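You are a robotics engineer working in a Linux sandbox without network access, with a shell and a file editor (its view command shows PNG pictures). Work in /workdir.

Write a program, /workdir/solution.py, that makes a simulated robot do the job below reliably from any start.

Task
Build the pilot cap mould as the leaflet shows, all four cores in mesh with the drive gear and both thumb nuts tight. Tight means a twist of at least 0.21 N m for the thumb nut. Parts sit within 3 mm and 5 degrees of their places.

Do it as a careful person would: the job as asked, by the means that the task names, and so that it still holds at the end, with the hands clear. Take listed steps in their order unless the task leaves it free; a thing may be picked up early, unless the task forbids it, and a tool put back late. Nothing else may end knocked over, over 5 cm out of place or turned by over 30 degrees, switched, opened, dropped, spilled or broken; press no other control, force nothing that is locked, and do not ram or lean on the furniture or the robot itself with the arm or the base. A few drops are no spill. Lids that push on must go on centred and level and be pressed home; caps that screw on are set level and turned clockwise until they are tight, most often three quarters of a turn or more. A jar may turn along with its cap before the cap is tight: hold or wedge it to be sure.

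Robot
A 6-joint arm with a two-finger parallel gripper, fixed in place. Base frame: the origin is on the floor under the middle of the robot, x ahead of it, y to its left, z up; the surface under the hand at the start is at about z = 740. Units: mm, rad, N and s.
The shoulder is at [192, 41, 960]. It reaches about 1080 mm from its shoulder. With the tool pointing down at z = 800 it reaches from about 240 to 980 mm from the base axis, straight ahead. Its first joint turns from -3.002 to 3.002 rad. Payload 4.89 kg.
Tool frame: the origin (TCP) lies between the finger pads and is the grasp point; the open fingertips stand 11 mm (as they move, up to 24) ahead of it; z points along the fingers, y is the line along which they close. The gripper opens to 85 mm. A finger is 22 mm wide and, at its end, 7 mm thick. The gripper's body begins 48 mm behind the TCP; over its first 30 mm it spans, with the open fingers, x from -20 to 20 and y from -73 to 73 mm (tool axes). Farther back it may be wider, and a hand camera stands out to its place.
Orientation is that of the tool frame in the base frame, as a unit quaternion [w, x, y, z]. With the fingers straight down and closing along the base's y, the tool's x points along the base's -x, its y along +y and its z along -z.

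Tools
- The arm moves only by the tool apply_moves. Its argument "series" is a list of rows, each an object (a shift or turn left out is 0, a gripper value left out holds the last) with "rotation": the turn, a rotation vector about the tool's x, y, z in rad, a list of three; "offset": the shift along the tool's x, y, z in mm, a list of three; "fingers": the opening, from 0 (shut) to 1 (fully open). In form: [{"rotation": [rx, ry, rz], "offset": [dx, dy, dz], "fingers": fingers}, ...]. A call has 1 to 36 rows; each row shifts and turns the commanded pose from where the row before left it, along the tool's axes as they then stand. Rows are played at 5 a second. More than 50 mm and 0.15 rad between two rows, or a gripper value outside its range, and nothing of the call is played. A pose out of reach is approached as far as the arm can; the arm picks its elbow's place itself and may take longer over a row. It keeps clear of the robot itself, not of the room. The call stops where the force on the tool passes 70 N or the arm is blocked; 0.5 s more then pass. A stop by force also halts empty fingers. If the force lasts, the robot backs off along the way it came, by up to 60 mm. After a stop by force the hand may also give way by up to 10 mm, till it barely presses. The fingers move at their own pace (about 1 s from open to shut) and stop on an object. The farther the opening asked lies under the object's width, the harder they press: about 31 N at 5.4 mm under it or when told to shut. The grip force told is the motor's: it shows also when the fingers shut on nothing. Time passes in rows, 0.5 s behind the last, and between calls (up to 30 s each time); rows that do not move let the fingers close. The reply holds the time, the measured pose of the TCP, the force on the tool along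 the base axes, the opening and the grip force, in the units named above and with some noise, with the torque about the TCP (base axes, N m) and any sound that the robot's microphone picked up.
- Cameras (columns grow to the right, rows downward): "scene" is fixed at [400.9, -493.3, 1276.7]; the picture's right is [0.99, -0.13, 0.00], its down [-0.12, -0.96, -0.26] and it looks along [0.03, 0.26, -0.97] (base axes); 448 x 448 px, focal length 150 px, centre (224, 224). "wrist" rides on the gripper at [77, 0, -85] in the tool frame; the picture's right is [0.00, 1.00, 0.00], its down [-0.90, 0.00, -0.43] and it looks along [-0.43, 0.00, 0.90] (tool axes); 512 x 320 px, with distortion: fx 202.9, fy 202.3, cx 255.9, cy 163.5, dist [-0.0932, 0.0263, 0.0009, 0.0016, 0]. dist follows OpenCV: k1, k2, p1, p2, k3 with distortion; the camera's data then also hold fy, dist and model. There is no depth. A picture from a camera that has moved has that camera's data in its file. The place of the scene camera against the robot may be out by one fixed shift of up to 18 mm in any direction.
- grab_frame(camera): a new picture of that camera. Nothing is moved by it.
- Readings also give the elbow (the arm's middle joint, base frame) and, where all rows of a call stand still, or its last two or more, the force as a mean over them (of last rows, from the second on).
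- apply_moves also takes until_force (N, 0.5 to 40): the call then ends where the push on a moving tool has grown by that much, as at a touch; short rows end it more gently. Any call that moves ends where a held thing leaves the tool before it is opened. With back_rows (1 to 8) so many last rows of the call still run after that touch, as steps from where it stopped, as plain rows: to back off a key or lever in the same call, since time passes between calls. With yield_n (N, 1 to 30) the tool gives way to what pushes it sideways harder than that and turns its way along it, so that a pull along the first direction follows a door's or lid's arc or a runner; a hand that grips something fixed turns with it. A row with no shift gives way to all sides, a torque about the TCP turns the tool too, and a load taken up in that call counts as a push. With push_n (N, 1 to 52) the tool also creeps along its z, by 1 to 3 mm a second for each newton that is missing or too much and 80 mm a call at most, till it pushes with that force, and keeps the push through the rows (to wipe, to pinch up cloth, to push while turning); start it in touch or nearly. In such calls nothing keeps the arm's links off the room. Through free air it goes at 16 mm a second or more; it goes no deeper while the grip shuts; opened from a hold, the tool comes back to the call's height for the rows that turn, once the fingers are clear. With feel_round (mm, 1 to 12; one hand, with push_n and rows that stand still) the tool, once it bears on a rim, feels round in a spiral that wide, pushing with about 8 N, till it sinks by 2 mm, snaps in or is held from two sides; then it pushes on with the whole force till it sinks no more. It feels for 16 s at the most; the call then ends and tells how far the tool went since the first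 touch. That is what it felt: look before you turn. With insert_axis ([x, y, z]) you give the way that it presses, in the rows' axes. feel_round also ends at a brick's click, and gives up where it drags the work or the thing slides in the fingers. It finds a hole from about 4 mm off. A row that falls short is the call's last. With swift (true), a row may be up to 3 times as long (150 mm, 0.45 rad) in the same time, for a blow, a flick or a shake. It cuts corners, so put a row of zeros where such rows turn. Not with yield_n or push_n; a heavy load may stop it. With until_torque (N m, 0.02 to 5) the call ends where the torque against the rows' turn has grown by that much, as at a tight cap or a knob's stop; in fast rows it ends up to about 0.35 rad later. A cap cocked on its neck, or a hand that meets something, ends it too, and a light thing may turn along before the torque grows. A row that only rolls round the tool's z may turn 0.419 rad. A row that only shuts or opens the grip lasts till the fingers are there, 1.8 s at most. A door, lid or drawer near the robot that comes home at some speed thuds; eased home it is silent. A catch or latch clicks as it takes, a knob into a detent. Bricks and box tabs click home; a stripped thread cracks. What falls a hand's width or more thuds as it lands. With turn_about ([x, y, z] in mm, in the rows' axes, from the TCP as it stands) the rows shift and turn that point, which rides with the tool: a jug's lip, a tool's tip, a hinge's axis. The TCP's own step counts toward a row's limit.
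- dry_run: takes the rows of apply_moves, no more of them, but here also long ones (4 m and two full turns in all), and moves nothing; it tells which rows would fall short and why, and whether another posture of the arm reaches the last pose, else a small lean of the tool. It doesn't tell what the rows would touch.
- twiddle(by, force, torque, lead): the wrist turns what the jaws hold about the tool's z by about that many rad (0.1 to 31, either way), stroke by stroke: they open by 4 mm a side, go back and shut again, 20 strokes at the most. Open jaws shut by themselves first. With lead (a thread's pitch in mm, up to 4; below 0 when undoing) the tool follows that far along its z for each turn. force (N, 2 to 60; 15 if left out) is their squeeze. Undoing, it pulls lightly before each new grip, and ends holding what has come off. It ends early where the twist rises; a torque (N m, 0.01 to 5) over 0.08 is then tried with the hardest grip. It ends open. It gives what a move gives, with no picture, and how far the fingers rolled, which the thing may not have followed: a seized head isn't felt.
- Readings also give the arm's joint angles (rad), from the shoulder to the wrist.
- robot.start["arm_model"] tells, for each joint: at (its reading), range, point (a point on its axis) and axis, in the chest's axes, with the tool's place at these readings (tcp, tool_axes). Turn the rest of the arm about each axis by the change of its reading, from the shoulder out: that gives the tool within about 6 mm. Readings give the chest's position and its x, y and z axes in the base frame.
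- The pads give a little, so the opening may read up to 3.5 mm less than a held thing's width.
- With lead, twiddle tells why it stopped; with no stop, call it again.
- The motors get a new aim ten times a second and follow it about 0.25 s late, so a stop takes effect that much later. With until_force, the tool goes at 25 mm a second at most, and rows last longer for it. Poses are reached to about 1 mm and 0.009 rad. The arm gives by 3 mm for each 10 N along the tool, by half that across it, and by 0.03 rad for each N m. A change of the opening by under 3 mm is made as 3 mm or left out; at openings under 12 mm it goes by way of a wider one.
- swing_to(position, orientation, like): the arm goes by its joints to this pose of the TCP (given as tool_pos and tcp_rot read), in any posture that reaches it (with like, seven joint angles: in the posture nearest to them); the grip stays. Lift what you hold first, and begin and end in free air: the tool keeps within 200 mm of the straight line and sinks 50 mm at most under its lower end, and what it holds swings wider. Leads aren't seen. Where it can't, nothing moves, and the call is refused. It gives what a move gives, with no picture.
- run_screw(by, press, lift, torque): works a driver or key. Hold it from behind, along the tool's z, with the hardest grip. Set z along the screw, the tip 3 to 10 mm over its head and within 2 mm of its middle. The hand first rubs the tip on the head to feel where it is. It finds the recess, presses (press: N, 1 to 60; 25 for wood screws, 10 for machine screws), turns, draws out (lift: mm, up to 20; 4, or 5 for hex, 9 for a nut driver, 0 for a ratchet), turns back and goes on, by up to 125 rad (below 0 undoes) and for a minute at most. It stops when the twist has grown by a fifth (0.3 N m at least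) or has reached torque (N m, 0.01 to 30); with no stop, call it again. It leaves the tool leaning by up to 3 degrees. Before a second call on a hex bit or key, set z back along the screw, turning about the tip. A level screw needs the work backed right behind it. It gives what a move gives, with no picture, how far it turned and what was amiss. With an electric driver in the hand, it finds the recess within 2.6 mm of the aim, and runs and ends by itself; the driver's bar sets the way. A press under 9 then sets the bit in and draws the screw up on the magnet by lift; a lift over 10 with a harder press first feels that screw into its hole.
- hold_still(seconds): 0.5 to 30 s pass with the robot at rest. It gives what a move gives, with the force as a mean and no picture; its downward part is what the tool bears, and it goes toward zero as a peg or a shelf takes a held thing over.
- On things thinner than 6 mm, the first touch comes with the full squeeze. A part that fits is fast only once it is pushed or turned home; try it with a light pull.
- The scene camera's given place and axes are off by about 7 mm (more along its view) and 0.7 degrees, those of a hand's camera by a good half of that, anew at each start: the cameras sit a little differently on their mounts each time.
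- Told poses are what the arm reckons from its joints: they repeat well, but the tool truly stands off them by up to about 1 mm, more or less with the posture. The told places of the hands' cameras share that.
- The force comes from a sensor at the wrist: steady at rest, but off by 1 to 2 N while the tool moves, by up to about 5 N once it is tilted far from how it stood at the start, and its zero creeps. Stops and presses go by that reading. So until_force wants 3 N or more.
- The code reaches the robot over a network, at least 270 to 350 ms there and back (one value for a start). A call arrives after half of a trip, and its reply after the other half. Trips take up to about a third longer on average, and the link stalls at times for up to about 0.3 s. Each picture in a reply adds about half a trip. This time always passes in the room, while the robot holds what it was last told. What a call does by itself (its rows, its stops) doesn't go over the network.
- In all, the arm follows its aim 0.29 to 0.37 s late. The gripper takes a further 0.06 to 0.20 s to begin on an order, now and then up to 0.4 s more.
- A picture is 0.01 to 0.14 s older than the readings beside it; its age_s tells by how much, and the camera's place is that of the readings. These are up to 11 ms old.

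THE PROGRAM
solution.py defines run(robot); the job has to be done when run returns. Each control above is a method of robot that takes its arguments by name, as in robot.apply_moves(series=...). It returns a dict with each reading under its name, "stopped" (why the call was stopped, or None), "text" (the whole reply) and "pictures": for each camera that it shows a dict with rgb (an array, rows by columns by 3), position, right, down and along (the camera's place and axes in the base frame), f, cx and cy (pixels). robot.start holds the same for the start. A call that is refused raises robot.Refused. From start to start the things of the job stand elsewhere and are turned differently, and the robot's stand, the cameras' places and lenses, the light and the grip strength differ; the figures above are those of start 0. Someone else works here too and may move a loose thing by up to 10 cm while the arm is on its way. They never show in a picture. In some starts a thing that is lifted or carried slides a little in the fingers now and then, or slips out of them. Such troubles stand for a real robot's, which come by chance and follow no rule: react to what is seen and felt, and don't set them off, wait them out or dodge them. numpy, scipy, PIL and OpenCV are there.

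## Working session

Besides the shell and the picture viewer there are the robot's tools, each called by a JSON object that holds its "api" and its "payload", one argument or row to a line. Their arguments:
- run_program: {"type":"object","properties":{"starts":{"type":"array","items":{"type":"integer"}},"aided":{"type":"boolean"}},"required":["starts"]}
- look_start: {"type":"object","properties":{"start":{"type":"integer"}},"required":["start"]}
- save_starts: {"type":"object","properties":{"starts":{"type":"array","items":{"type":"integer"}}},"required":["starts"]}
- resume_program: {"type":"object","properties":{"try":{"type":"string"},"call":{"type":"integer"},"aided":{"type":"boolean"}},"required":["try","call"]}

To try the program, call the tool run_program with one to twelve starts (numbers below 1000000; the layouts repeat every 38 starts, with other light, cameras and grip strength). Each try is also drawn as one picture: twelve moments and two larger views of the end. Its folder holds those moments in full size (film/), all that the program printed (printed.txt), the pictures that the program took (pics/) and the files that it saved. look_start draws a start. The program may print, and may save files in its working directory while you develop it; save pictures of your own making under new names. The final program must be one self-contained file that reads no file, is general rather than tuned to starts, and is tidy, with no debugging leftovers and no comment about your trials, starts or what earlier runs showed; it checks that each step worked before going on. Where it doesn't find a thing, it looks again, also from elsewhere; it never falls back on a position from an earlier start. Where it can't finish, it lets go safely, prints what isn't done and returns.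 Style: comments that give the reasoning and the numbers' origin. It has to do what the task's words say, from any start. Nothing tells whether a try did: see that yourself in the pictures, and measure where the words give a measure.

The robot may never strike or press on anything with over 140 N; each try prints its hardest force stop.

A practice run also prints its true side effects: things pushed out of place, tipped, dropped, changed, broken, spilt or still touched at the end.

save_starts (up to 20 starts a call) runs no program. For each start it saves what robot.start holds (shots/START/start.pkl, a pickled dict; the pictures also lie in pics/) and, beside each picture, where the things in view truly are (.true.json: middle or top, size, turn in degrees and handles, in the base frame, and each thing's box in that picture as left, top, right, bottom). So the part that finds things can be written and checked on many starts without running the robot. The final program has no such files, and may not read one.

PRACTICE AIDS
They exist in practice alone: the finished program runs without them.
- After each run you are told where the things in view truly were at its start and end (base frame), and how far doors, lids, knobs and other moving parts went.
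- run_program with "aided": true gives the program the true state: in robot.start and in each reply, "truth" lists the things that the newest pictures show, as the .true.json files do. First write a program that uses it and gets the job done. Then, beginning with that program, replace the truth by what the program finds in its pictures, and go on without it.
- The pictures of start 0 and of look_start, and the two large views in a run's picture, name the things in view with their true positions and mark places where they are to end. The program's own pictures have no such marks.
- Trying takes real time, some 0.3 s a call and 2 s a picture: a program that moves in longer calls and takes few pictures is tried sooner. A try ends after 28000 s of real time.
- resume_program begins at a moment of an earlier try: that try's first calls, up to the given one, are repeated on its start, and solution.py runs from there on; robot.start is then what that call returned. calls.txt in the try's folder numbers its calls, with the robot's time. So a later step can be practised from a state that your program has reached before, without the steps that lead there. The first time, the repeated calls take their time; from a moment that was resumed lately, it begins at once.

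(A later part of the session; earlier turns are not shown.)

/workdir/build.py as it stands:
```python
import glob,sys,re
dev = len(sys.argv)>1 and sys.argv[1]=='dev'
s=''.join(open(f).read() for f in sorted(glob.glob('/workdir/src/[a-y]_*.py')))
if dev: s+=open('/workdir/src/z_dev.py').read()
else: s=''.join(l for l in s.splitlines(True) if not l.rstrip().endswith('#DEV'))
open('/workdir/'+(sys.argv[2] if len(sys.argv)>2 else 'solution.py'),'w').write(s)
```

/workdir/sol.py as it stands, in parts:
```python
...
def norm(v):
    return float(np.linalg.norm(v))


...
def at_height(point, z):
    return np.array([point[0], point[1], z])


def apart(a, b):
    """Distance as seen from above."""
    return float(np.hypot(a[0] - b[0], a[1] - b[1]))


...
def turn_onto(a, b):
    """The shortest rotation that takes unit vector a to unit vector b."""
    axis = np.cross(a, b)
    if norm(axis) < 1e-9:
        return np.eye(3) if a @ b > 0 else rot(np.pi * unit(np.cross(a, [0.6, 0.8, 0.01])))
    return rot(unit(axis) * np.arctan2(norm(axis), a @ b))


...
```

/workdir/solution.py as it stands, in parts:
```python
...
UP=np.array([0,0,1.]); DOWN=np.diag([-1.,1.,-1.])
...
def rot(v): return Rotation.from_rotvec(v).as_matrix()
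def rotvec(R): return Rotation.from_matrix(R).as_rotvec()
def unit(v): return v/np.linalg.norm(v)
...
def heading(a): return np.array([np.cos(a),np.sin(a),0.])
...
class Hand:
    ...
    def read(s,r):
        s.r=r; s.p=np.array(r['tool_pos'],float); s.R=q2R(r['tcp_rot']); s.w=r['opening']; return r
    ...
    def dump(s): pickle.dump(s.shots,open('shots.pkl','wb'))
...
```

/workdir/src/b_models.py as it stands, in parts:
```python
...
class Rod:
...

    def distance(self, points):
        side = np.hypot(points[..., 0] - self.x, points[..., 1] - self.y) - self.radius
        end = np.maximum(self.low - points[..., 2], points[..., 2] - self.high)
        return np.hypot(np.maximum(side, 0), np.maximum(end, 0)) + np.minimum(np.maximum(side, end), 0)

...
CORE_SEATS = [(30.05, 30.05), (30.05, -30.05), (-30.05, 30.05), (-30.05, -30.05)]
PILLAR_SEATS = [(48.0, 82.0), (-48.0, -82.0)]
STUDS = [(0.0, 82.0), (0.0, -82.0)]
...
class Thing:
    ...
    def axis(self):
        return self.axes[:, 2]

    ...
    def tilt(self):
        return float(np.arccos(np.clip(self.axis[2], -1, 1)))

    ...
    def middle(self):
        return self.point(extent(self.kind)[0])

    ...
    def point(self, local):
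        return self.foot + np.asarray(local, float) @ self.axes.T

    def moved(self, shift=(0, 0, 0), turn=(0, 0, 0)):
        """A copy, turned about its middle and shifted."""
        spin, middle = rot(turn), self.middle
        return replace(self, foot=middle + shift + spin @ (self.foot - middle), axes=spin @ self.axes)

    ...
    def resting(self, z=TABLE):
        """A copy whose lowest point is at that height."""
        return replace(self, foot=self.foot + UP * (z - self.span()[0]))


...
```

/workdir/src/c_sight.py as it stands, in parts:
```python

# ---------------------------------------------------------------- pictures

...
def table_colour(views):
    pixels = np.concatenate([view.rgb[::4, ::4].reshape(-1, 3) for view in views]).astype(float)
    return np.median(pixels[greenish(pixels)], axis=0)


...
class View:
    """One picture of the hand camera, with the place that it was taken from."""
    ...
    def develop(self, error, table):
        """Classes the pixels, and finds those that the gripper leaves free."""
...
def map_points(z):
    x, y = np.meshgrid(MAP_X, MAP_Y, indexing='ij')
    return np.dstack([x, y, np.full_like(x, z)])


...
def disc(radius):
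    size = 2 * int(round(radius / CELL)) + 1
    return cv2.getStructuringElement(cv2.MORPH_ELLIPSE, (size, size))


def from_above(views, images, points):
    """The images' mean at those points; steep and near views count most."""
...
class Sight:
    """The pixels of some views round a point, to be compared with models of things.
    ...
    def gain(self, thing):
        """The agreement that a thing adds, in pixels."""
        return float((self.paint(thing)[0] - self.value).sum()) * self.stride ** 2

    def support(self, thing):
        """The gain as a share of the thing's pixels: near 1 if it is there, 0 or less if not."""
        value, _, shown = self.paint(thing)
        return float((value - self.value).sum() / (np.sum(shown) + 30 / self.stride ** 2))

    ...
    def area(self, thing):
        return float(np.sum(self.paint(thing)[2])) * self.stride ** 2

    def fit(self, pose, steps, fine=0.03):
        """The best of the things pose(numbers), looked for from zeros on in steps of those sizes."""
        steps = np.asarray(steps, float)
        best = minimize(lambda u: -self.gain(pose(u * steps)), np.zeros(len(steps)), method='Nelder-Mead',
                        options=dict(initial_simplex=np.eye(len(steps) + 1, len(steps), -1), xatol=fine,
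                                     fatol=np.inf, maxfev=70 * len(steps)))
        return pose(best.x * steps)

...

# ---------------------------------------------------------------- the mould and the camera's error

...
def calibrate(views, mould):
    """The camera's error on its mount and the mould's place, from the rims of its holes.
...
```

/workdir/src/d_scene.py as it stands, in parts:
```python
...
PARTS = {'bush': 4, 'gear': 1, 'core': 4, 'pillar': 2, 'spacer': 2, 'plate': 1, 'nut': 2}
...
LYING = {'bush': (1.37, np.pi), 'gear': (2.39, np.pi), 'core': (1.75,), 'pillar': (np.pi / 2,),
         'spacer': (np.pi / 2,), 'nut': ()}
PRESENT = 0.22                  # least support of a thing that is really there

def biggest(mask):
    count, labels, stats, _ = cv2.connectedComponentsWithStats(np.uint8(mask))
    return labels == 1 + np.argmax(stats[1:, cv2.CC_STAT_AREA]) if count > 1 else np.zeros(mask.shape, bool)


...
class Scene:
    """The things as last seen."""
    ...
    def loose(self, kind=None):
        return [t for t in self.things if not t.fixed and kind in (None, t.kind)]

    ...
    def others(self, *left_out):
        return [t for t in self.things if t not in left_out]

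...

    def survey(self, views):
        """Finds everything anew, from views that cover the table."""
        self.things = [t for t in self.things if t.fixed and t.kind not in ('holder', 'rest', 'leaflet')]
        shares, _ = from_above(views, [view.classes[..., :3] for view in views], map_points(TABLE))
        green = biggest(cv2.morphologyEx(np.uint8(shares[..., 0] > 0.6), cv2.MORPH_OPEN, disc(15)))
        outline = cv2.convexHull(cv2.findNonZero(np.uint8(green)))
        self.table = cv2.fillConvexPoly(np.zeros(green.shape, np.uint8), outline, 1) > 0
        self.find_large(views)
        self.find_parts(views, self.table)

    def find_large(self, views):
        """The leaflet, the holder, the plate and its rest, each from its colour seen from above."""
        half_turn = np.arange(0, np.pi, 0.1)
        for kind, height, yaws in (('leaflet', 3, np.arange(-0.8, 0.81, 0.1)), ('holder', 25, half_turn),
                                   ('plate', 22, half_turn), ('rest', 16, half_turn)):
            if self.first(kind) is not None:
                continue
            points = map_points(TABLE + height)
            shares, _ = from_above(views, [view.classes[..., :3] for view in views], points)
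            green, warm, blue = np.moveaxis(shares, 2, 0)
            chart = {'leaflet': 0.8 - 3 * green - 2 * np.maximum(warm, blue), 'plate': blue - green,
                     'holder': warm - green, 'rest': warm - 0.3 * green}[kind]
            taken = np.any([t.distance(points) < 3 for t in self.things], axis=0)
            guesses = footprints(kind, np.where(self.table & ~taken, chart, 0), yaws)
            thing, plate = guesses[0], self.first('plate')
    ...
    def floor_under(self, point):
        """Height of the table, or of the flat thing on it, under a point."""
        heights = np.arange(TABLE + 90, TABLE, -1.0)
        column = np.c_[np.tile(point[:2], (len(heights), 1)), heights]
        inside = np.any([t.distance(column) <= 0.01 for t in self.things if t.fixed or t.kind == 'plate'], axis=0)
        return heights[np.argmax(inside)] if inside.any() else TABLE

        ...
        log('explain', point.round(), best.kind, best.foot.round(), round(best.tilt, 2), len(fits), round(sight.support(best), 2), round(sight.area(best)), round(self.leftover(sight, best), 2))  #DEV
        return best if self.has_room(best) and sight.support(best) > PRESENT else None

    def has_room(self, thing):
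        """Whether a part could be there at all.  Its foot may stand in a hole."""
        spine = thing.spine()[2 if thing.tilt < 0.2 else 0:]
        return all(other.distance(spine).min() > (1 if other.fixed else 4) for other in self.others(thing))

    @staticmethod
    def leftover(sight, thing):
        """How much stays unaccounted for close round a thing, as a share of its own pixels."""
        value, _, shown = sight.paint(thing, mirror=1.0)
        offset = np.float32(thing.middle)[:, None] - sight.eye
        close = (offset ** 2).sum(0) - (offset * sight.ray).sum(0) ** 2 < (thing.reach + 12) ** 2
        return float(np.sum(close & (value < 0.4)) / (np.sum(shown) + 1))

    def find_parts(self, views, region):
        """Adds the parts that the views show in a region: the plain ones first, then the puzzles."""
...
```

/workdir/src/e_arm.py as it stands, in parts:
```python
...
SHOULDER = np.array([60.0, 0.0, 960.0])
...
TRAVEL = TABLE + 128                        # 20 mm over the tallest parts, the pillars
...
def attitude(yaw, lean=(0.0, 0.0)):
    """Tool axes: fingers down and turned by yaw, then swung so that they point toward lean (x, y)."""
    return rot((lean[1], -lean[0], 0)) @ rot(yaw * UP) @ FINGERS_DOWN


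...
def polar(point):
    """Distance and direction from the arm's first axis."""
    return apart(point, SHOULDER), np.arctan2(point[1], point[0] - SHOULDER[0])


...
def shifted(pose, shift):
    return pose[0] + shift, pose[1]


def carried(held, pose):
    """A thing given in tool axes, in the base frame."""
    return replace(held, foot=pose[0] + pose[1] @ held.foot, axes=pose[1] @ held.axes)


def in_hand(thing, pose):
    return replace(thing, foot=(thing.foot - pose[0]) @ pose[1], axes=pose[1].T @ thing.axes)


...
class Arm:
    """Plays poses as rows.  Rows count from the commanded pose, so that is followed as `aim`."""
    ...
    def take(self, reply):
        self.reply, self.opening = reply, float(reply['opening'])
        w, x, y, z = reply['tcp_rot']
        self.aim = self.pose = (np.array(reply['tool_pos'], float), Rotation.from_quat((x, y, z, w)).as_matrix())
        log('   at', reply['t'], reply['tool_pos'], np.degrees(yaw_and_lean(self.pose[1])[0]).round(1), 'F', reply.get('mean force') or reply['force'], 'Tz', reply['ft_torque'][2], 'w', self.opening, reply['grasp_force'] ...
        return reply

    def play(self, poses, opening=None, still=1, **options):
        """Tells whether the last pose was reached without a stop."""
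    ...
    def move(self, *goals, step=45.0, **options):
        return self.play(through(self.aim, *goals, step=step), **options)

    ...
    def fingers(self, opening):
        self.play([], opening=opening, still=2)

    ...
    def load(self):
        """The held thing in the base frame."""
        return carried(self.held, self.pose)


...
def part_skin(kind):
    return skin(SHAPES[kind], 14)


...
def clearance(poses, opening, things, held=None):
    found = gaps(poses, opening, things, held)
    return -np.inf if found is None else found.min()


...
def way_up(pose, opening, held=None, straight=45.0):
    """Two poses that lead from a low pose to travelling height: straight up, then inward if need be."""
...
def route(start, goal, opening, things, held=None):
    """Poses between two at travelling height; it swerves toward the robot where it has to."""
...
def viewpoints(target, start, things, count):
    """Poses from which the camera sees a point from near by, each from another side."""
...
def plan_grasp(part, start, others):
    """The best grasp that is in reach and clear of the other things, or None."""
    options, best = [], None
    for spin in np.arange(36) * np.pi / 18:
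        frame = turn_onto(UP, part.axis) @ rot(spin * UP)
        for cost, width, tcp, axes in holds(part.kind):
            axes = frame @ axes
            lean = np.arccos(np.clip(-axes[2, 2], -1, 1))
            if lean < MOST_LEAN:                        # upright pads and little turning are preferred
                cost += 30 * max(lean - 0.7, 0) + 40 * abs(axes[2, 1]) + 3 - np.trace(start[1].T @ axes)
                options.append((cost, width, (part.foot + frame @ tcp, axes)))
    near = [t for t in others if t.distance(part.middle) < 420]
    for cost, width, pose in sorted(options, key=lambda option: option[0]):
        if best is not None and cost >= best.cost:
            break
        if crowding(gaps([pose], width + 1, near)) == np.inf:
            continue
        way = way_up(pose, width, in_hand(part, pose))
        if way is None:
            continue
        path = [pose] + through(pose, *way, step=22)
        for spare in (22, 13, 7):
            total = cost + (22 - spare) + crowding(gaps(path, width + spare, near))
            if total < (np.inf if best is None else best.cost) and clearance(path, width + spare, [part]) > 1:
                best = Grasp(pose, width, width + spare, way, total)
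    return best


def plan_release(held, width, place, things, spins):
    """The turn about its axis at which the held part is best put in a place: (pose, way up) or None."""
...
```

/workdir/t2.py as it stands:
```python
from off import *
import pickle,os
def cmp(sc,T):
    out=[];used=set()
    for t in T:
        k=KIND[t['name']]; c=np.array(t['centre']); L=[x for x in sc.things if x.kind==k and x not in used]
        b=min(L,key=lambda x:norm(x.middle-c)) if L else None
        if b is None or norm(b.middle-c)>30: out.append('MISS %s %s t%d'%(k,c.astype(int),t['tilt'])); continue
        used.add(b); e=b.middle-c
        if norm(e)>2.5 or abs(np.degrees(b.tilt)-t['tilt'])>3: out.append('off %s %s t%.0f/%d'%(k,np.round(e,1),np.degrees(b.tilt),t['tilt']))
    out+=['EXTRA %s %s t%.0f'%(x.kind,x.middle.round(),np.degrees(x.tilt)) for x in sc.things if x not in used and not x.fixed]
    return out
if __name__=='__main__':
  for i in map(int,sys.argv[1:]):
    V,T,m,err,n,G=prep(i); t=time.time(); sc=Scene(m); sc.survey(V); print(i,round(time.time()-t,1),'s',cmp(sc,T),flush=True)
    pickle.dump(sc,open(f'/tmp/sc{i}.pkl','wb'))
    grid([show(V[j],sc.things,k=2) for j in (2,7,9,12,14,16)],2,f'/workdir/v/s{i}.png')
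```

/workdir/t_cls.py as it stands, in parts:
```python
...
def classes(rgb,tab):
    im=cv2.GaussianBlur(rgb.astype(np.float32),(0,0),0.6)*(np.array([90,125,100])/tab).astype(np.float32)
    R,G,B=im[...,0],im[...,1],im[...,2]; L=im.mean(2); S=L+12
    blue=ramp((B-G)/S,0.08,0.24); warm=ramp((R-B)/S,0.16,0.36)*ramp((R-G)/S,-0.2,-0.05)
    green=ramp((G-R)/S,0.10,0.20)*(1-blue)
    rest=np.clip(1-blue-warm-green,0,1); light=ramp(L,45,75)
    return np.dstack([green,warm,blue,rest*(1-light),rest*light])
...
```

```bash
cd /workdir && ls runs/010_start0/pics | head -8; ls runs/007_start31/pics | wc -l; df -h /workdir | tail -1; head -c 600 runs/010_start0/calls.txt; python3 - <<'EOF'
s=open('src/c_sight.py').read()
a=s.index("    def fit(self, pose"); b=s.index("# ---------------------------------------------------------------- the mould and")
s=s[:a]+'''    def fit(self, pose, steps, fine):
        """The best of the things pose(numbers), looked for from zeros on in steps of those sizes.

        A slight pull toward the start holds whatever the pictures leave open.
        """
        steps = np.asarray(steps, float)
        best = minimize(lambda u: 1.5 * u @ u - self.gain(pose(u * steps)), np.zeros(len(steps)), method='Nelder-Mead',
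                        options=dict(initial_simplex=np.eye(len(steps) + 1, len(steps), -1), xatol=fine,
                                     fatol=np.inf, maxfev=70 * len(steps)))
        return pose(best.x * steps)

    def slide(self, thing, step=3.0, turn=None, fine=0.03):
        """Fits a thing's place on the table, and its heading too if a step is given for that."""
        if turn is None:
            return self.fit(lambda u: thing.moved((*u, 0)), [step] * 2, fine)
        return self.fit(lambda u: thing.moved((*u[:2], 0), u[2] * UP), [step, step, turn], fine)

    def float(self, thing, step=3.0, turn=0.08, fine=0.03):
        """Fits a thing's place and attitude freely; a round thing has no turn about its axis."""
        count = 3 if thing.kind == 'plate' else 2
        return self.fit(lambda u: thing.moved(u[:3], thing.axes[:, :count] @ u[3:]), [step] * 3 + [turn] * count, fine)


'''+s[b:]
open('src/c_sight.py','w').write(s)

s=open('src/d_scene.py').read()
a=s.index("    def survey(self"); b=s.index("    def find_large(self")
s=s[:a]+'''    def outline(self, views):
        """Finds the table and the large things on it anew, from views that cover it."""
        self.things = [t for t in self.things if t.fixed and t.kind not in FURNITURE]
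        shares, _ = from_above(views, [view.classes[..., :3] for view in views], map_points(TABLE))
        green = biggest(cv2.morphologyEx(np.uint8(shares[..., 0] > 0.6), cv2.MORPH_OPEN, disc(15)))
        outline = cv2.convexHull(cv2.findNonZero(np.uint8(green)))
        self.table = cv2.fillConvexPoly(np.zeros(green.shape, np.uint8), outline, 1) > 0
        self.find_large(views)

    def update(self, views, centre, radius):
        """Takes in close views of a spot.  False if a large thing is no longer where it was."""
        near = [t for t in self.things if (not t.fixed or t.kind in FURNITURE) and t.distance(centre) < radius]
        for thing in sorted(near, key=lambda t: -t.reach):
            large = thing.reach > 60
            sight = self.sight(views, thing, 15, 16000 if large else 12000)
            if sight.area(thing) < (2500 if large else 100):
                continue                                # too little of it shows to judge
            fitted = self.refit(sight, thing)
            log('   refit', thing.kind, fitted.middle.round(1), 'tilt', np.degrees(fitted.tilt).round(1), 'by', (fitted.middle - thing.middle).round(1), 'sup', round(sight.support(fitted), 2), 'area', round(sight.area(fitted)), off(fitted))  #DEV
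            if sight.support(fitted) > (0.45 if large else PRESENT) and (large or self.has_room(fitted, thing)):
                thing.foot, thing.axes = fitted.foot, fitted.axes
            elif large and thing.kind != 'rest':
                return False
            else:
                self.things.remove(thing)
        if self.first('rest') is None:
            self.find_large(views, ('rest',))
        self.find_parts(views, self.table & (np.linalg.norm(map_points(centre[2]) - centre, axis=2) < radius))
        return True

    def refit(self, sight, thing):
        """A known thing's pose from new views.  A plain pose is kept unless a free one is clearly better."""
        if thing.kind == 'plate':
            return sight.float(sight.float(thing, 4, 0.04), 1.5, 0.015)
        if thing.fixed:
            return sight.slide(thing, 4, 0.03)
        tilt = min((0.0, *LYING[thing.kind]), key=lambda t: abs(t - thing.tilt))
        side = at_height(thing.axis, 0) + (1e-6, 0, 0)
        plain = thing.moved(turn=rotvec(turn_onto(thing.axis, np.cos(tilt) * UP + np.sin(tilt) * unit(side))))
        if thing.tilt > 0.01:
            plain = plain.resting(self.floor_under(thing.middle))
        plain = sight.slide(plain, 3, 0.08 if 0 < tilt < 3 else None)
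        free = sight.float(thing if abs(tilt - thing.tilt) > 0.05 else plain)
        differs = free.axis @ plain.axis < np.cos(0.06) or abs(free.middle[2] - plain.middle[2]) > 4
        log('   free', thing.kind, np.degrees(free.tilt).round(1), (free.middle - plain.middle).round(1), round((sight.gain(free) - sight.gain(plain)) / (sight.area(plain) + 1), 3))  #DEV
        return free if differs and sight.gain(free) > sight.gain(plain) + 0.04 * sight.area(plain) else plain

'''+s[b:]
s=s.replace("def find_large(self, views):","def find_large(self, views, kinds=('leaflet', 'holder', 'plate', 'rest')):")
s=s.replace("            if self.first(kind) is not None:\n","            if kind not in kinds or self.first(kind) is not None:\n")
s=s.replace("PRESENT = 0.22","FURNITURE = ('leaflet', 'holder', 'rest')\nPRESENT = 0.22")
s=s.replace("def has_room(self, thing):","def has_room(self, thing, instead_of=None):").replace("for other in self.others(thing))\n\n    @static","for other in self.others(thing, instead_of))\n\n    @static")
s+='''
    def free_spots(self, reach, near):
        """Places on the table, within easy reach, with room for a part and the hand; best first."""
        inner = cv2.erode(np.uint8(self.table), disc(reach + 50)) > 0
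        points = map_points(TABLE + 10)[::8, ::8][inner[::8, ::8]]
        radius = np.hypot(points[:, 0] - SHOULDER[0], points[:, 1])
        room = np.min([t.distance(points) for t in self.things], axis=0) - reach
        cost = (np.linalg.norm(points - near, axis=1) + 12 * np.maximum(90 - room, 0)
                + 5 * np.maximum(np.abs(radius - 560) - 110, 0))
        return [at_height(points[i], TABLE) for i in np.argsort(cost) if room[i] > 25 and 330 < radius[i] < 800]
'''
open('src/d_scene.py','w').write(s)
s=open('t2.py').read().replace("sc.survey(V)","sc.outline(V); sc.find_parts(V,sc.table)"); open('t2.py','w').write(s)

s=open('src/e_arm.py').read()
s=s.replace('''    options, best = [], None
    for spin in np.arange(36)''','''    options, best, points = [], None, part.point(part_skin(part.kind))
    for cover in others:
        rising = [cover.distance(points + rise * UP).min() for rise in (0, 8, 16, 24, 36, 50)]
        if not cover.fixed and min(rising) < min(rising[0], 0) - 2:
            return None                                 # it would lift that thing with it
    for spin in np.arange(36)''')
open('src/e_arm.py','w').write(s)
EOF
cat > src/f_job.py <<'EOF'


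# ---------------------------------------------------------------- the job

# The leaflet's steps: the part, its places on the mould, the height of its seated foot over the
# table, and how far above that it first meets its hole, pin or stud (heights found by touch).
STEPS = [('bush', CORE_SEATS, 9, 19), ('gear', [(0, 0)], 37, 24), ('core', CORE_SEATS, 13, 24),
         ('pillar', PILLAR_SEATS, 8, 20), ('spacer', STUDS, 28, 56), ('plate', [(0, 0)], 66, 42),
         ('nut', STUDS, 75, 9)]
# Views that cover the table: distance from the first axis, height, and directions in degrees.  The
# outer ones pass beside and over the leaflet, which stands about 270 mm tall at the table's back.
SURVEY = [(380, 1000, (-65, -40, -15, 10, 35)), (610, 1000, (28, 10, -8, -26, -44, -62)),
          (800, 1000, (-58, -46)), (770, 1110, (-46, -30, -14, 2, 16))]
ALL_ROUND = np.arange(36) * np.pi / 18
PITCH = 1.25                    # of the M8 studs
TIGHT = 0.3                     # N m: the 0.21 asked for, and room for the wrist sensor's error


class Stuck(Exception):
    """The job can't go on."""


class Job:
    def __init__(self, robot):
        self.robot, self.arm = robot, Arm(robot)
        self.camera_error, self.green, self.scene = np.zeros(6), None, None
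        self.width = 0.0        # of the held part, between the pads
        self.done = []

    # ------------------------------------------------------------ looking

    def picture(self):
        picture = self.robot.grab_frame(camera='wrist')['pictures']['wrist']
        view = View(picture, *self.arm.pose, self.arm.opening)
        record(view, self.arm.held)  #DEV
        return view if self.green is None else view.develop(self.camera_error, self.green)

    def sweep(self, shift):
        """Pictures of the whole table.  A shift gives them from other places."""
        views = []
        for radius, height, directions in SURVEY:
            for direction in np.radians(directions) + shift / 400:
                place = at_height(SHOULDER + (radius - abs(shift)) * heading(direction), height)
                if height > self.arm.aim[0][2] + 20:    # up first, then on
                    self.arm.move((at_height(self.arm.aim[0], self.arm.aim[0][2] + 20), self.arm.aim[1])) if False else None
                self.arm.move((place, attitude(direction)), opening=85)
                views.append(self.picture())
        return views

    def get_bearings(self):
        """Finds the mould, calibrates the camera on it, and finds all else."""
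        for shift in (0, 45, -45):
            views = self.sweep(shift)
            seen = [mould for mould in map(spot_mould, views) if mould is not None]
            if len(seen) >= 2:
                break
        else:
            raise Stuck('the mould was not found')
        self.green = table_colour(views)
        mould = min(seen, key=lambda a: sum(apart(a.foot, b.foot) for b in seen))
        self.camera_error, mould, _ = calibrate([view.develop(np.zeros(6), self.green) for view in views], mould)
        log('rough', self.camera_error.round(1), mould.foot.round(1))  #DEV
        self.scene = Scene(mould)
        self.scene.outline([view.develop(self.camera_error, self.green) for view in views])
        close = []
        for turn, height in ((0, 90), (1.3, 15), (2.6, 15), (0.6, 15), (-0.6, 15), (-1.3, 15), (-2.6, 15)):
            pose = (at_height(mould.foot, TRAVEL + height), attitude(polar(mould.foot)[1] + turn))
            if clearance([pose], 85, self.scene.things) > 10 and self.travel(pose):
                close.append(self.picture())
        self.camera_error, mould, holes = calibrate(views + close, mould)
        log('fine', self.camera_error.round(1), mould.foot.round(1), np.degrees(rotvec(mould.axes)).round(2), holes)  #DEV
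        if holes < 20:
            raise Stuck("too few of the mould's holes were seen to calibrate the camera")
        self.scene = Scene(mould)
        self.take_stock([view.develop(self.camera_error, self.green) for view in views])

    def take_stock(self, views):
        self.scene.outline(views)
        self.scene.find_parts(views, self.scene.table)
        log('stock', *['\n   %s %s t%.0f %s' % (t.kind, t.middle.round(), np.degrees(t.tilt), off(t)) for t in self.scene.things])  #DEV

    def survey(self, shift=0):
        radius, height, directions = SURVEY[0]
        first = np.radians(directions[0])
        self.travel((at_height(SHOULDER + radius * heading(first), height), attitude(first)), 85)
        self.take_stock(self.sweep(shift))

    def look_at(self, point, radius=130, count=2):
        """Brings the scene round a point up to date."""
        views = []
        for pose in viewpoints(point, self.arm.aim, self.scene.things, count):
            if self.travel(pose, 85):
                views.append(self.picture())
        if not views or not self.scene.update(views, point, radius):
            self.survey()

    def inspect(self, part):
        """Looks at a part from near by.  Returns it as it now is, or None if it has gone."""
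        log('inspect', part.kind, part.middle.round())  #DEV
        self.look_at(part.middle, 130, 2 if part.tilt < 0.01 and part.kind not in ('core', 'plate') else 3)
        return next((t for t in self.scene.loose(part.kind) if t is part), None)

    # ------------------------------------------------------------ moving

    def travel(self, goal, opening=None):
        arm = self.arm
        way = route(arm.aim, goal, max(opening or 0, arm.opening), self.scene.things, arm.held)
        log('   no route' if way is None else '   route %d' % len(way))  #DEV
        return way is not None and arm.play(way, opening)

    def rise(self):
        """Back to travelling height from wherever the hand is."""
        way = way_up(self.arm.aim, self.arm.opening, self.arm.held, straight=70)
        if way is None:
            self.arm.shift(40 * UP - 30 * heading(polar(self.arm.aim[0])[1]), step=15)
        else:
            self.arm.move(*way, step=25)

    def lower(self, depth, force):
        """Goes down slowly till the hand or its load meets something; tells whether it did."""
        return not self.arm.shift(-depth * UP, step=2.5, still=0, until_force=force)

    def let_go(self):
        self.arm.held = None
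        self.arm.fingers(self.width + 10)

    # ------------------------------------------------------------ taking and putting down

    def pick(self, part, grasp):
        """Takes a part and lifts it to travelling height; tells whether that worked."""
        arm, (low, high) = self.arm, grasp.way
        log('pick', part.kind, 'cost', round(grasp.cost), 'w', grasp.width, grasp.opening, 'swing', np.degrees(np.arccos(np.clip(-grasp.pose[1][:, 2] @ part.axis, -1, 1))).round(), off(part))  #DEV
        if not self.travel(high, grasp.opening):
            return False
        arm.move(low, step=20, until_force=15)
        # A last look, since the part may have been moved while the arm was on its way.
        sight = self.scene.sight([self.picture()], part, 15)
        seen = sight.slide(part, 2.0)
        log('   last look', (seen.foot - part.foot).round(1), round(sight.support(seen), 2), round(sight.area(part)), off(seen))  #DEV
        if sight.area(part) > 150 and (sight.support(seen) < PRESENT or apart(seen.foot, part.foot) > 3.5):
            arm.move(high, step=25)
            return False
        nudge = 0.6 * (seen.foot - part.foot) * (sight.area(part) > 150)
        if arm.move(shifted(grasp.pose, nudge), step=5, until_force=12):
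            arm.fingers(0)
        if not grasp.width - 4 < arm.opening < grasp.width + 2:     # the pads give by up to 3.5 mm
            log('   missed')  #DEV
            arm.fingers(max(grasp.opening, arm.opening + 8) if arm.opening < grasp.opening - 3 else grasp.opening)
            arm.move(low, high, step=20)
            return False
        held = in_hand(part.moved(nudge), arm.pose)
        if part.kind != 'plate':                        # the pads centre a part and set it square
            held = held.moved(turn=rotvec(turn_onto(held.axis, unit(held.axis * (1, 0, 1)))))
        arm.held, self.width = held.moved((0, -held.middle[1], 0)), grasp.width
        self.scene.things.remove(part)
        arm.move(low, step=10, still=0)
        arm.move(high, step=25)
        return True

    def put_down(self):
        """Sets the held part on a free spot: upright if the hand can, else so that it can be stood up next."""
        arm, scene = self.arm, self.scene
        part = arm.load
        side = unit(at_height(part.axis, 0) + (1e-6, 0, 0))
        for tilt in (0.0, *LYING.get(part.kind, ())):
            turned = part.moved(turn=rotvec(turn_onto(part.axis, np.cos(tilt) * UP + np.sin(tilt) * side)))
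            for spot in scene.free_spots(part.reach, (part.middle + scene.mould.foot) / 2)[:40:4]:
                # A lying part is laid with its top toward the robot: the hand then leans outward to take it.
                facing = polar(spot)[1] + np.pi - np.arctan2(side[1], side[0])
                spins = facing + np.arange(-3, 4) * 0.2 if 0 < tilt < 3 else ALL_ROUND
                plan = plan_release(arm.held, self.width, turned.moved(spot - turned.middle).resting(), scene.things, spins)
                if plan is not None and self.travel(plan[1][1]):
                    log('put down', part.kind, spot, tilt)  #DEV
                    self.picture()  #DEV
                    arm.move(plan[1][0], shifted(plan[0], 22 * UP), step=20)
                    self.lower(30, 4)
                    scene.things.append(turned.moved(turn=rotvec(arm.load.axes @ turned.axes.T) * UP if tilt else (0, 0, 0)))
                    scene.things[-1] = self.as_laid(arm.load, tilt)
                    self.let_go()
                    arm.move(shifted(arm.aim, 45 * UP), step=12, still=0)
                    self.rise()
                    return
        raise Stuck(f'no place was found to put a {part.kind} down')

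    @staticmethod
    def as_laid(part, tilt):
        side = unit(at_height(part.axis, 0) + (1e-6, 0, 0))
        return part.moved(turn=rotvec(turn_onto(part.axis, np.cos(tilt) * UP + np.sin(tilt) * side))).resting()

    def plan(self, part, *without):
        return plan_grasp(part, self.arm.aim, self.scene.others(part, *without))

    def move_aside(self, part):
        part = self.inspect(part)
        grasp = None if part is None else self.plan(part)
        if grasp is not None and self.pick(part, grasp):
            was = part.middle
            self.put_down()
            self.look_again(was, part.reach + 40)

    def look_again(self, point, radius):
        """Looks where a part has been taken from; the plate may have hidden things there."""
        if radius > 100:
            self.scene.things = [t for t in self.scene.things if t.kind != 'rest' or t.distance(point) > radius]
        self.look_at(point, max(radius, 130), 3)

    def make_room(self, part):
        """Takes away a neighbour that keeps the hand from a part."""
        near = sorted((t for t in self.scene.loose() if t is not part and t.distance(part.middle) < 130),
                      key=lambda t: t.distance(part.middle))
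        movable = [t for t in near if self.plan(t) is not None]
        log('make room', part.kind, [t.kind for t in near], [t.kind for t in movable])  #DEV
        if movable:
            self.move_aside(next((t for t in movable if self.plan(part, t) is not None), movable[0]))

    def search(self, kind):
        """Looks for a part that isn't known: all over, from other places, and under the plate."""
        log('search', kind)  #DEV
        for shift in (0, 45, None, -45):
            if shift is not None:
                self.survey(shift)
            elif self.scene.loose('plate'):
                self.move_aside(self.scene.loose('plate')[0])
            if self.scene.loose(kind):
                return
        raise Stuck(f'no loose {kind} was found')

    def fetch(self, kind):
        """One try to get a part of that kind into the hand, held so that it can be built in."""
        if not self.scene.loose(kind):
            self.search(kind)

        def effort(thing):
            grasp = self.plan(thing)
            return (1e4 if grasp is None else grasp.cost) + thing.distance(self.scene.mould.foot) / 30

        part = self.inspect(min(self.scene.loose(kind), key=effort))
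        if part is None:
            return False
        grasp = self.plan(part)
        if grasp is None:
            self.make_room(part)
            return False
        if not self.pick(part, grasp):
            return False
        # Only a part taken from straight above, standing on a flat top, lies true enough in the fingers.
        if kind == 'plate' or (part.tilt < 0.01 and grasp.pose[1][2, 2] < -0.999):
            return True
        self.put_down()
        return False

    # ------------------------------------------------------------ building in

    def measure_plate(self):
        """Finds how the plate hangs: its round knob leaves that open."""
        view, plate = self.picture(), self.arm.load
        sight = Sight([view], plate.middle, plate.reach + 20, self.scene.things, self.scene.table, 30000)
        fitted = sight.float(sight.float(plate, 2.5, 0.04), 1.0, 0.012)
        log('   plate in hand', (fitted.middle - plate.middle).round(1), np.degrees(rotvec(fitted.axes @ plate.axes.T)).round(2), round(sight.support(fitted), 2), off(fitted))  #DEV
        if sight.support(fitted) > 0.5:
            self.arm.held = in_hand(fitted, self.arm.pose)

    def bring_over(self, seat, entry):
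        """Carries the held part to just above where it enters; tells whether the hand fits there."""
        arm = self.arm
        spins = (0, np.pi) if seat.kind == 'plate' else ALL_ROUND
        for measured in (False, True):
            plan = plan_release(arm.held, self.width, seat, self.scene.things, spins)
            if plan is None or not self.travel(shifted(plan[0], UP * max(plan[1][1][0][2] - plan[0][0][2], entry + 14))):
                return False
            if seat.kind != 'plate' or measured:
                break
            self.measure_plate()
        self.picture()  #DEV
        arm.move(shifted(plan[0], UP * (entry + 14)), step=20)
        return True

    def insert(self, seat, entry):
        """Lowers the held part into its seat.  Returns how far above it the part seems to end."""
        arm = self.arm

        def height():
            return arm.load.foot[2] - seat.foot[2]

        felt = 0
        for _ in range(9):
            self.lower(height() + 4, 8)
            log('   lowered', seat.kind, round(height(), 1), (arm.load.foot - seat.foot)[:2].round(1))  #DEV
            if height() < 1.5:
                break
            if seat.kind == 'core' and 7 < height() < 15:
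                # Its teeth stand on the drive gear's: lift it off and turn it by a quarter of a tooth.
                arm.shift(3 * UP)
                arm.move((arm.aim[0], rot(np.pi / 28 * UP) @ arm.aim[1]))
            elif felt < 2:
                felt += 1
                down = (-UP @ arm.pose[1]).tolist()
                arm.take(self.robot.apply_moves(series=[{}] * 5, push_n=12, feel_round=2 + 2 * felt, insert_axis=down))
                log('   felt', round(height(), 1), (arm.load.foot - seat.foot)[:2].round(1))  #DEV
                if height() < 1.5:
                    break
            else:
                break
        return height()

    def screw_on(self, seat):
        """Runs the held nut down its stud; tells whether it ended tight on the plate."""
        arm = self.arm
        self.lower(arm.load.foot[2] - seat.foot[2], 5)
        log('   nut touches', (arm.load.foot - seat.foot).round(1))  #DEV
        arm.held, turned = None, 0.0
        while turned < 60:                              # 7 mm of thread take 35 rad
            reply = arm.take(self.robot.twiddle(by=16, force=20, torque=TIGHT, lead=PITCH))
            turned += reply.get('fingers rolled', 16)
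            log('   twiddle', turned, reply['text'].split('\n')[-3:])  #DEV
            if reply['stopped']:
                return turned > 25 and 'twist' in reply['stopped']
        return False

    def build_in(self, seat, entry):
        """One try to fill a seat."""
        if not self.fetch(seat.kind):
            return False
        if not self.bring_over(seat, entry):
            self.put_down()
            return False
        if seat.kind == 'nut':
            seated = self.screw_on(seat)
            self.rise()
        else:
            seated = self.insert(seat, entry) < 1.5
            if seated:
                self.let_go()
            self.rise()
            if not seated:
                self.put_down()
                return False
        sight = self.scene.sight([self.picture()], seat, 15)
        log('seated', seat.kind, seated, 'support', round(sight.support(seat), 2), round(sight.area(seat)), off(seat))  #DEV
        return seated

    def recover(self):
        """Finds the part that has slipped out of the fingers."""
        lost, self.arm.held = self.arm.load, None
        log('DROPPED', lost.kind, lost.middle.round(), self.arm.reply['text'])  #DEV
        self.rise()
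        known = len(self.scene.loose(lost.kind))
        self.robot.hold_still(seconds=2)
        self.look_at(at_height(lost.middle, TABLE + 20), 200, 3)
        if len(self.scene.loose(lost.kind)) <= known:
            self.survey()

    def build(self):
        self.get_bearings()
        mould = self.scene.mould
        for kind, places, height, entry in STEPS:
            for x, y in places:
                seat = Thing(kind, mould.point((x, y, height)), mould.axes, fixed=True)
                was = self.scene.loose('plate')[:1] if kind == 'plate' else []
                for _ in range(14):
                    try:
                        if self.build_in(seat, entry):
                            break
                    except Dropped:
                        self.recover()
                else:
                    raise Stuck(f'a {kind} could not be built in')
                self.scene.things.append(seat)
                self.done.append(kind)
                for plate in was:
                    self.look_again(plate.middle, plate.reach + 40)

    def leave(self):
        """Lets go of what is held, as low as can be, and lifts the hand clear."""
        if self.arm.held is not None:
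            try:
                self.put_down()
            except (Stuck, Dropped):
                self.arm.held = None
                self.lower(250, 5)
                self.let_go()
        self.rise()
        self.arm.shift(60 * UP - 40 * heading(polar(self.arm.aim[0])[1]))


def run(robot):
    job = Job(robot)
    try:
        job.build()
        print('The mould is built and both thumb nuts are tight.')
    except (Stuck, robot.Refused) as trouble:
        left = [f'{count - job.done.count(kind)} {kind}' for kind, count in PARTS.items() if job.done.count(kind) < count]
        print(f'Stopped: {trouble}. Not built in: {", ".join(left)}.')
    job.leave()
EOF
cat > src/z_dev.py <<'EOF'


import pickle as _pickle, sys as _sys, time as _time, traceback as _tb
_LOG = open('log.txt', 'w') if __name__ != 'sol' else _sys.stdout
VERBOSE = [True]
_TRUTH, _META, _LAST = [], [], {}
_KIND = {'bronze bush': 'bush', 'geared core': 'core', 'drive gear': 'gear', 'guide pillar': 'pillar', 'black spacer': 'spacer', 'stripper plate': 'plate', 'thumb nut': 'nut', 'core holder': 'holder', 'plate rest': 'rest', 'leaflet': 'leaflet'}
np.set_printoptions(suppress=True, linewidth=200)
def log(*a):
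    if VERBOSE[0]:
        print(*a, file=_LOG, flush=True)
def off(thing):
    for truth in _TRUTH[::-1][:25]:
        L = [t for t in truth if _KIND.get(t['name']) == thing.kind and norm(np.array(t['centre']) - thing.middle) < 25]
        if L:
            t = min(L, key=lambda t: norm(np.array(t['centre']) - thing.middle))
            return 'ERR %s t%d' % ((thing.middle - t['centre']).round(1), t['tilt'])
    return 'ERR none' if _TRUTH else ''
def record(view, held):
    _META.append(dict(tcp=view.tcp, axes=view.tool_axes, opening=view.opening, truth=_LAST.get('truth'), call=_LAST['call'],
                      held=None if held is None else (held.kind, held.foot, held.axes), error=_LAST['job'].camera_error, green=_LAST['job'].green,
                      things=[] if _LAST['job'].scene is None else [(t.kind, t.foot, t.axes, t.fixed) for t in _LAST['job'].scene.things]))
    log('   pic', len(_META) - 1, 'call', _LAST['call'], '' if held is None else 'held ' + off(carried(held, (view.tcp, view.tool_axes))))
class _Proxy:
    def __init__(s, robot): s._r = robot; _LAST['call'] = 0
    def __getattr__(s, name):
        f = getattr(s._r, name)
        if name in ('start', 'Refused'): return f
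        def call(**kw):
            r = f(**kw); _LAST['call'] += 1
            if r.get('truth'): _TRUTH.append(r['truth']); _LAST['truth'] = r['truth']
            known = ('t', 'tool_pos', 'tcp_rot', 'force', 'mean force', 'ft_torque', 'opening', 'grasp_force', 'joint angles', 'elbow', 'chest position', 'chest axes', "joints allow a turn about the tool's z of", 'fingers rolled', 'strokes', 'stopped')
            odd = [l for l in r['text'].split('\n') if l.split(':')[0] not in known and not l.startswith('stopped')]
            if odd and name != 'grab_frame': log('   NOTE', odd)
            return r
        return call
_run, _init = run, Job.__init__
def _init2(self, robot): _init(self, robot); _LAST['job'] = self
Job.__init__ = _init2
def run(robot):
    t0 = _time.process_time()
    try: _run(_Proxy(robot))
    except Exception: log(_tb.format_exc()); print(_tb.format_exc()[-600:])
    finally:
        log('cpu', round(_time.process_time() - t0))
        _pickle.dump(dict(meta=_META, table=None if _LAST['job'].scene is None else np.packbits(_LAST['job'].scene.table)), open('meta.pkl', 'wb'))
EOF
python3 - <<'EOF'
s=open('/workdir/src/f_job.py').read()
s=s.replace('''                if height > self.arm.aim[0][2] + 20:    # up first, then on
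                    self.arm.move((at_height(self.arm.aim[0], self.arm.aim[0][2] + 20), self.arm.aim[1])) if False else None
''','')
s=s.replace('''                    scene.things.append(turned.moved(turn=rotvec(arm.load.axes @ turned.axes.T) * UP if tilt else (0, 0, 0)))
                    scene.things[-1] = self.as_laid(arm.load, tilt)
''','''                    scene.things.append(arm.load.tilted(tilt).resting())
''')
a=s.index("    @staticmethod\n    def as_laid"); b=s.index("    def plan(self, part")
s=s[:a]+s[b:]
s=s.replace('''        side = unit(at_height(part.axis, 0) + (1e-6, 0, 0))
        for tilt in (0.0, *LYING.get(part.kind, ())):
            turned = part.moved(turn=rotvec(turn_onto(part.axis, np.cos(tilt) * UP + np.sin(tilt) * side)))
''','''        for tilt in (0.0, *LYING.get(part.kind, ())):
            turned = part.tilted(tilt)
''').replace("np.arctan2(side[1], side[0])","np.arctan2(part.axis[1], part.axis[0])")
open('/workdir/src/f_job.py','w').write(s)
s=open('/workdir/src/b_models.py').read()
s=s.replace('''    def distance(self, points):
        local = (points - self.foot)''','''    def tilted(self, tilt):
        """A copy with its axis that far from upright, toward the same side."""
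        side = heading(np.arctan2(self.axis[1], self.axis[0]))
        return self.moved(turn=(tilt - self.tilt) * np.cross(UP, side))

    def distance(self, points):
        local = (points - self.foot)''')
s=s.replace("return float(np.arccos(np.clip(self.axis[2], -1, 1)))","return float(np.arctan2(np.hypot(*self.axis[:2]), self.axis[2]))")
open('/workdir/src/b_models.py','w').write(s)
s=open('/workdir/src/d_scene.py').read()
s=s.replace('''        side = at_height(thing.axis, 0) + (1e-6, 0, 0)
        plain = thing.moved(turn=rotvec(turn_onto(thing.axis, np.cos(tilt) * UP + np.sin(tilt) * unit(side))))
''','''        plain = thing.tilted(tilt)
''')
open('/workdir/src/d_scene.py','w').write(s)
EOF
python3 build.py dev && python3 -m pyflakes solution.py 2>&1 | head; python3 -c "import ast;ast.parse(open('solution.py').read())"; wc -l solution.py
```

```text
243_wrist.json
243_wrist.png
245_wrist.json
245_wrist.png
248_wrist.json
248_wrist.png
250_wrist.json
250_wrist.png
40
/dev/vda        252G  2.1G   80G   3% /
1 5.6 s apply_moves
2 6.0 s grab_frame
3 8.3 s apply_moves
4 10.7 s apply_moves
5 11.1 s grab_frame
6 14.0 s apply_moves
7 14.4 s grab_frame
8 19.4 s apply_moves
9 21.8 s apply_moves
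10 22.2 s grab_frame
11 25.7 s apply_moves
12 27.7 s apply_moves
13 30.2 s apply_moves
14 30.6 s grab_frame
15 33.8 s apply_moves
16 34.1 s grab_frame
17 36.7 s apply_moves
18 39.1 s apply_moves
19 39.4 s grab_frame
20 42.4 s apply_moves
21 42.8 s grab_frame
22 46.4 s apply_moves
23 48.7 s apply_moves
24 49.0 s grab_frame
25 52.4 s apply_moves
26 54.5 s apply_moves
27 56.9 s apply_moves
28 57.3 s grab_frame
29 61.
python3.13: No module named pyflakes
1657 solution.py
```

```bash
cd /workdir; ls; ls src runs; wc -l src/*
```

```text
build.py
cam.py
lib0.py
lib1.py
mont.py
mosaic.py
off.py
pics
runs
shots
sol.py
solution.py
src
st.py
start0
surv.sh
t1.py
t2.py
t3.py
t4.py
t_cal.py
t_cls.py
t_geo.py
truth.py
v
runs:
002_start1
004_start0
005_start0
006_start0
007_start1
007_start13
007_start14
007_start17
007_start19
007_start2
007_start21
007_start23
007_start29
007_start31
007_start37
007_start9
008_start0
009_start0
010_start0

src:
a_base.py
b_models.py
c_sight.py
d_scene.py
e_arm.py
f_job.py
z_dev.py
   63 src/a_base.py
  229 src/b_models.py
  325 src/c_sight.py
  225 src/d_scene.py
  384 src/e_arm.py
  385 src/f_job.py
   46 src/z_dev.py
 1657 total
```

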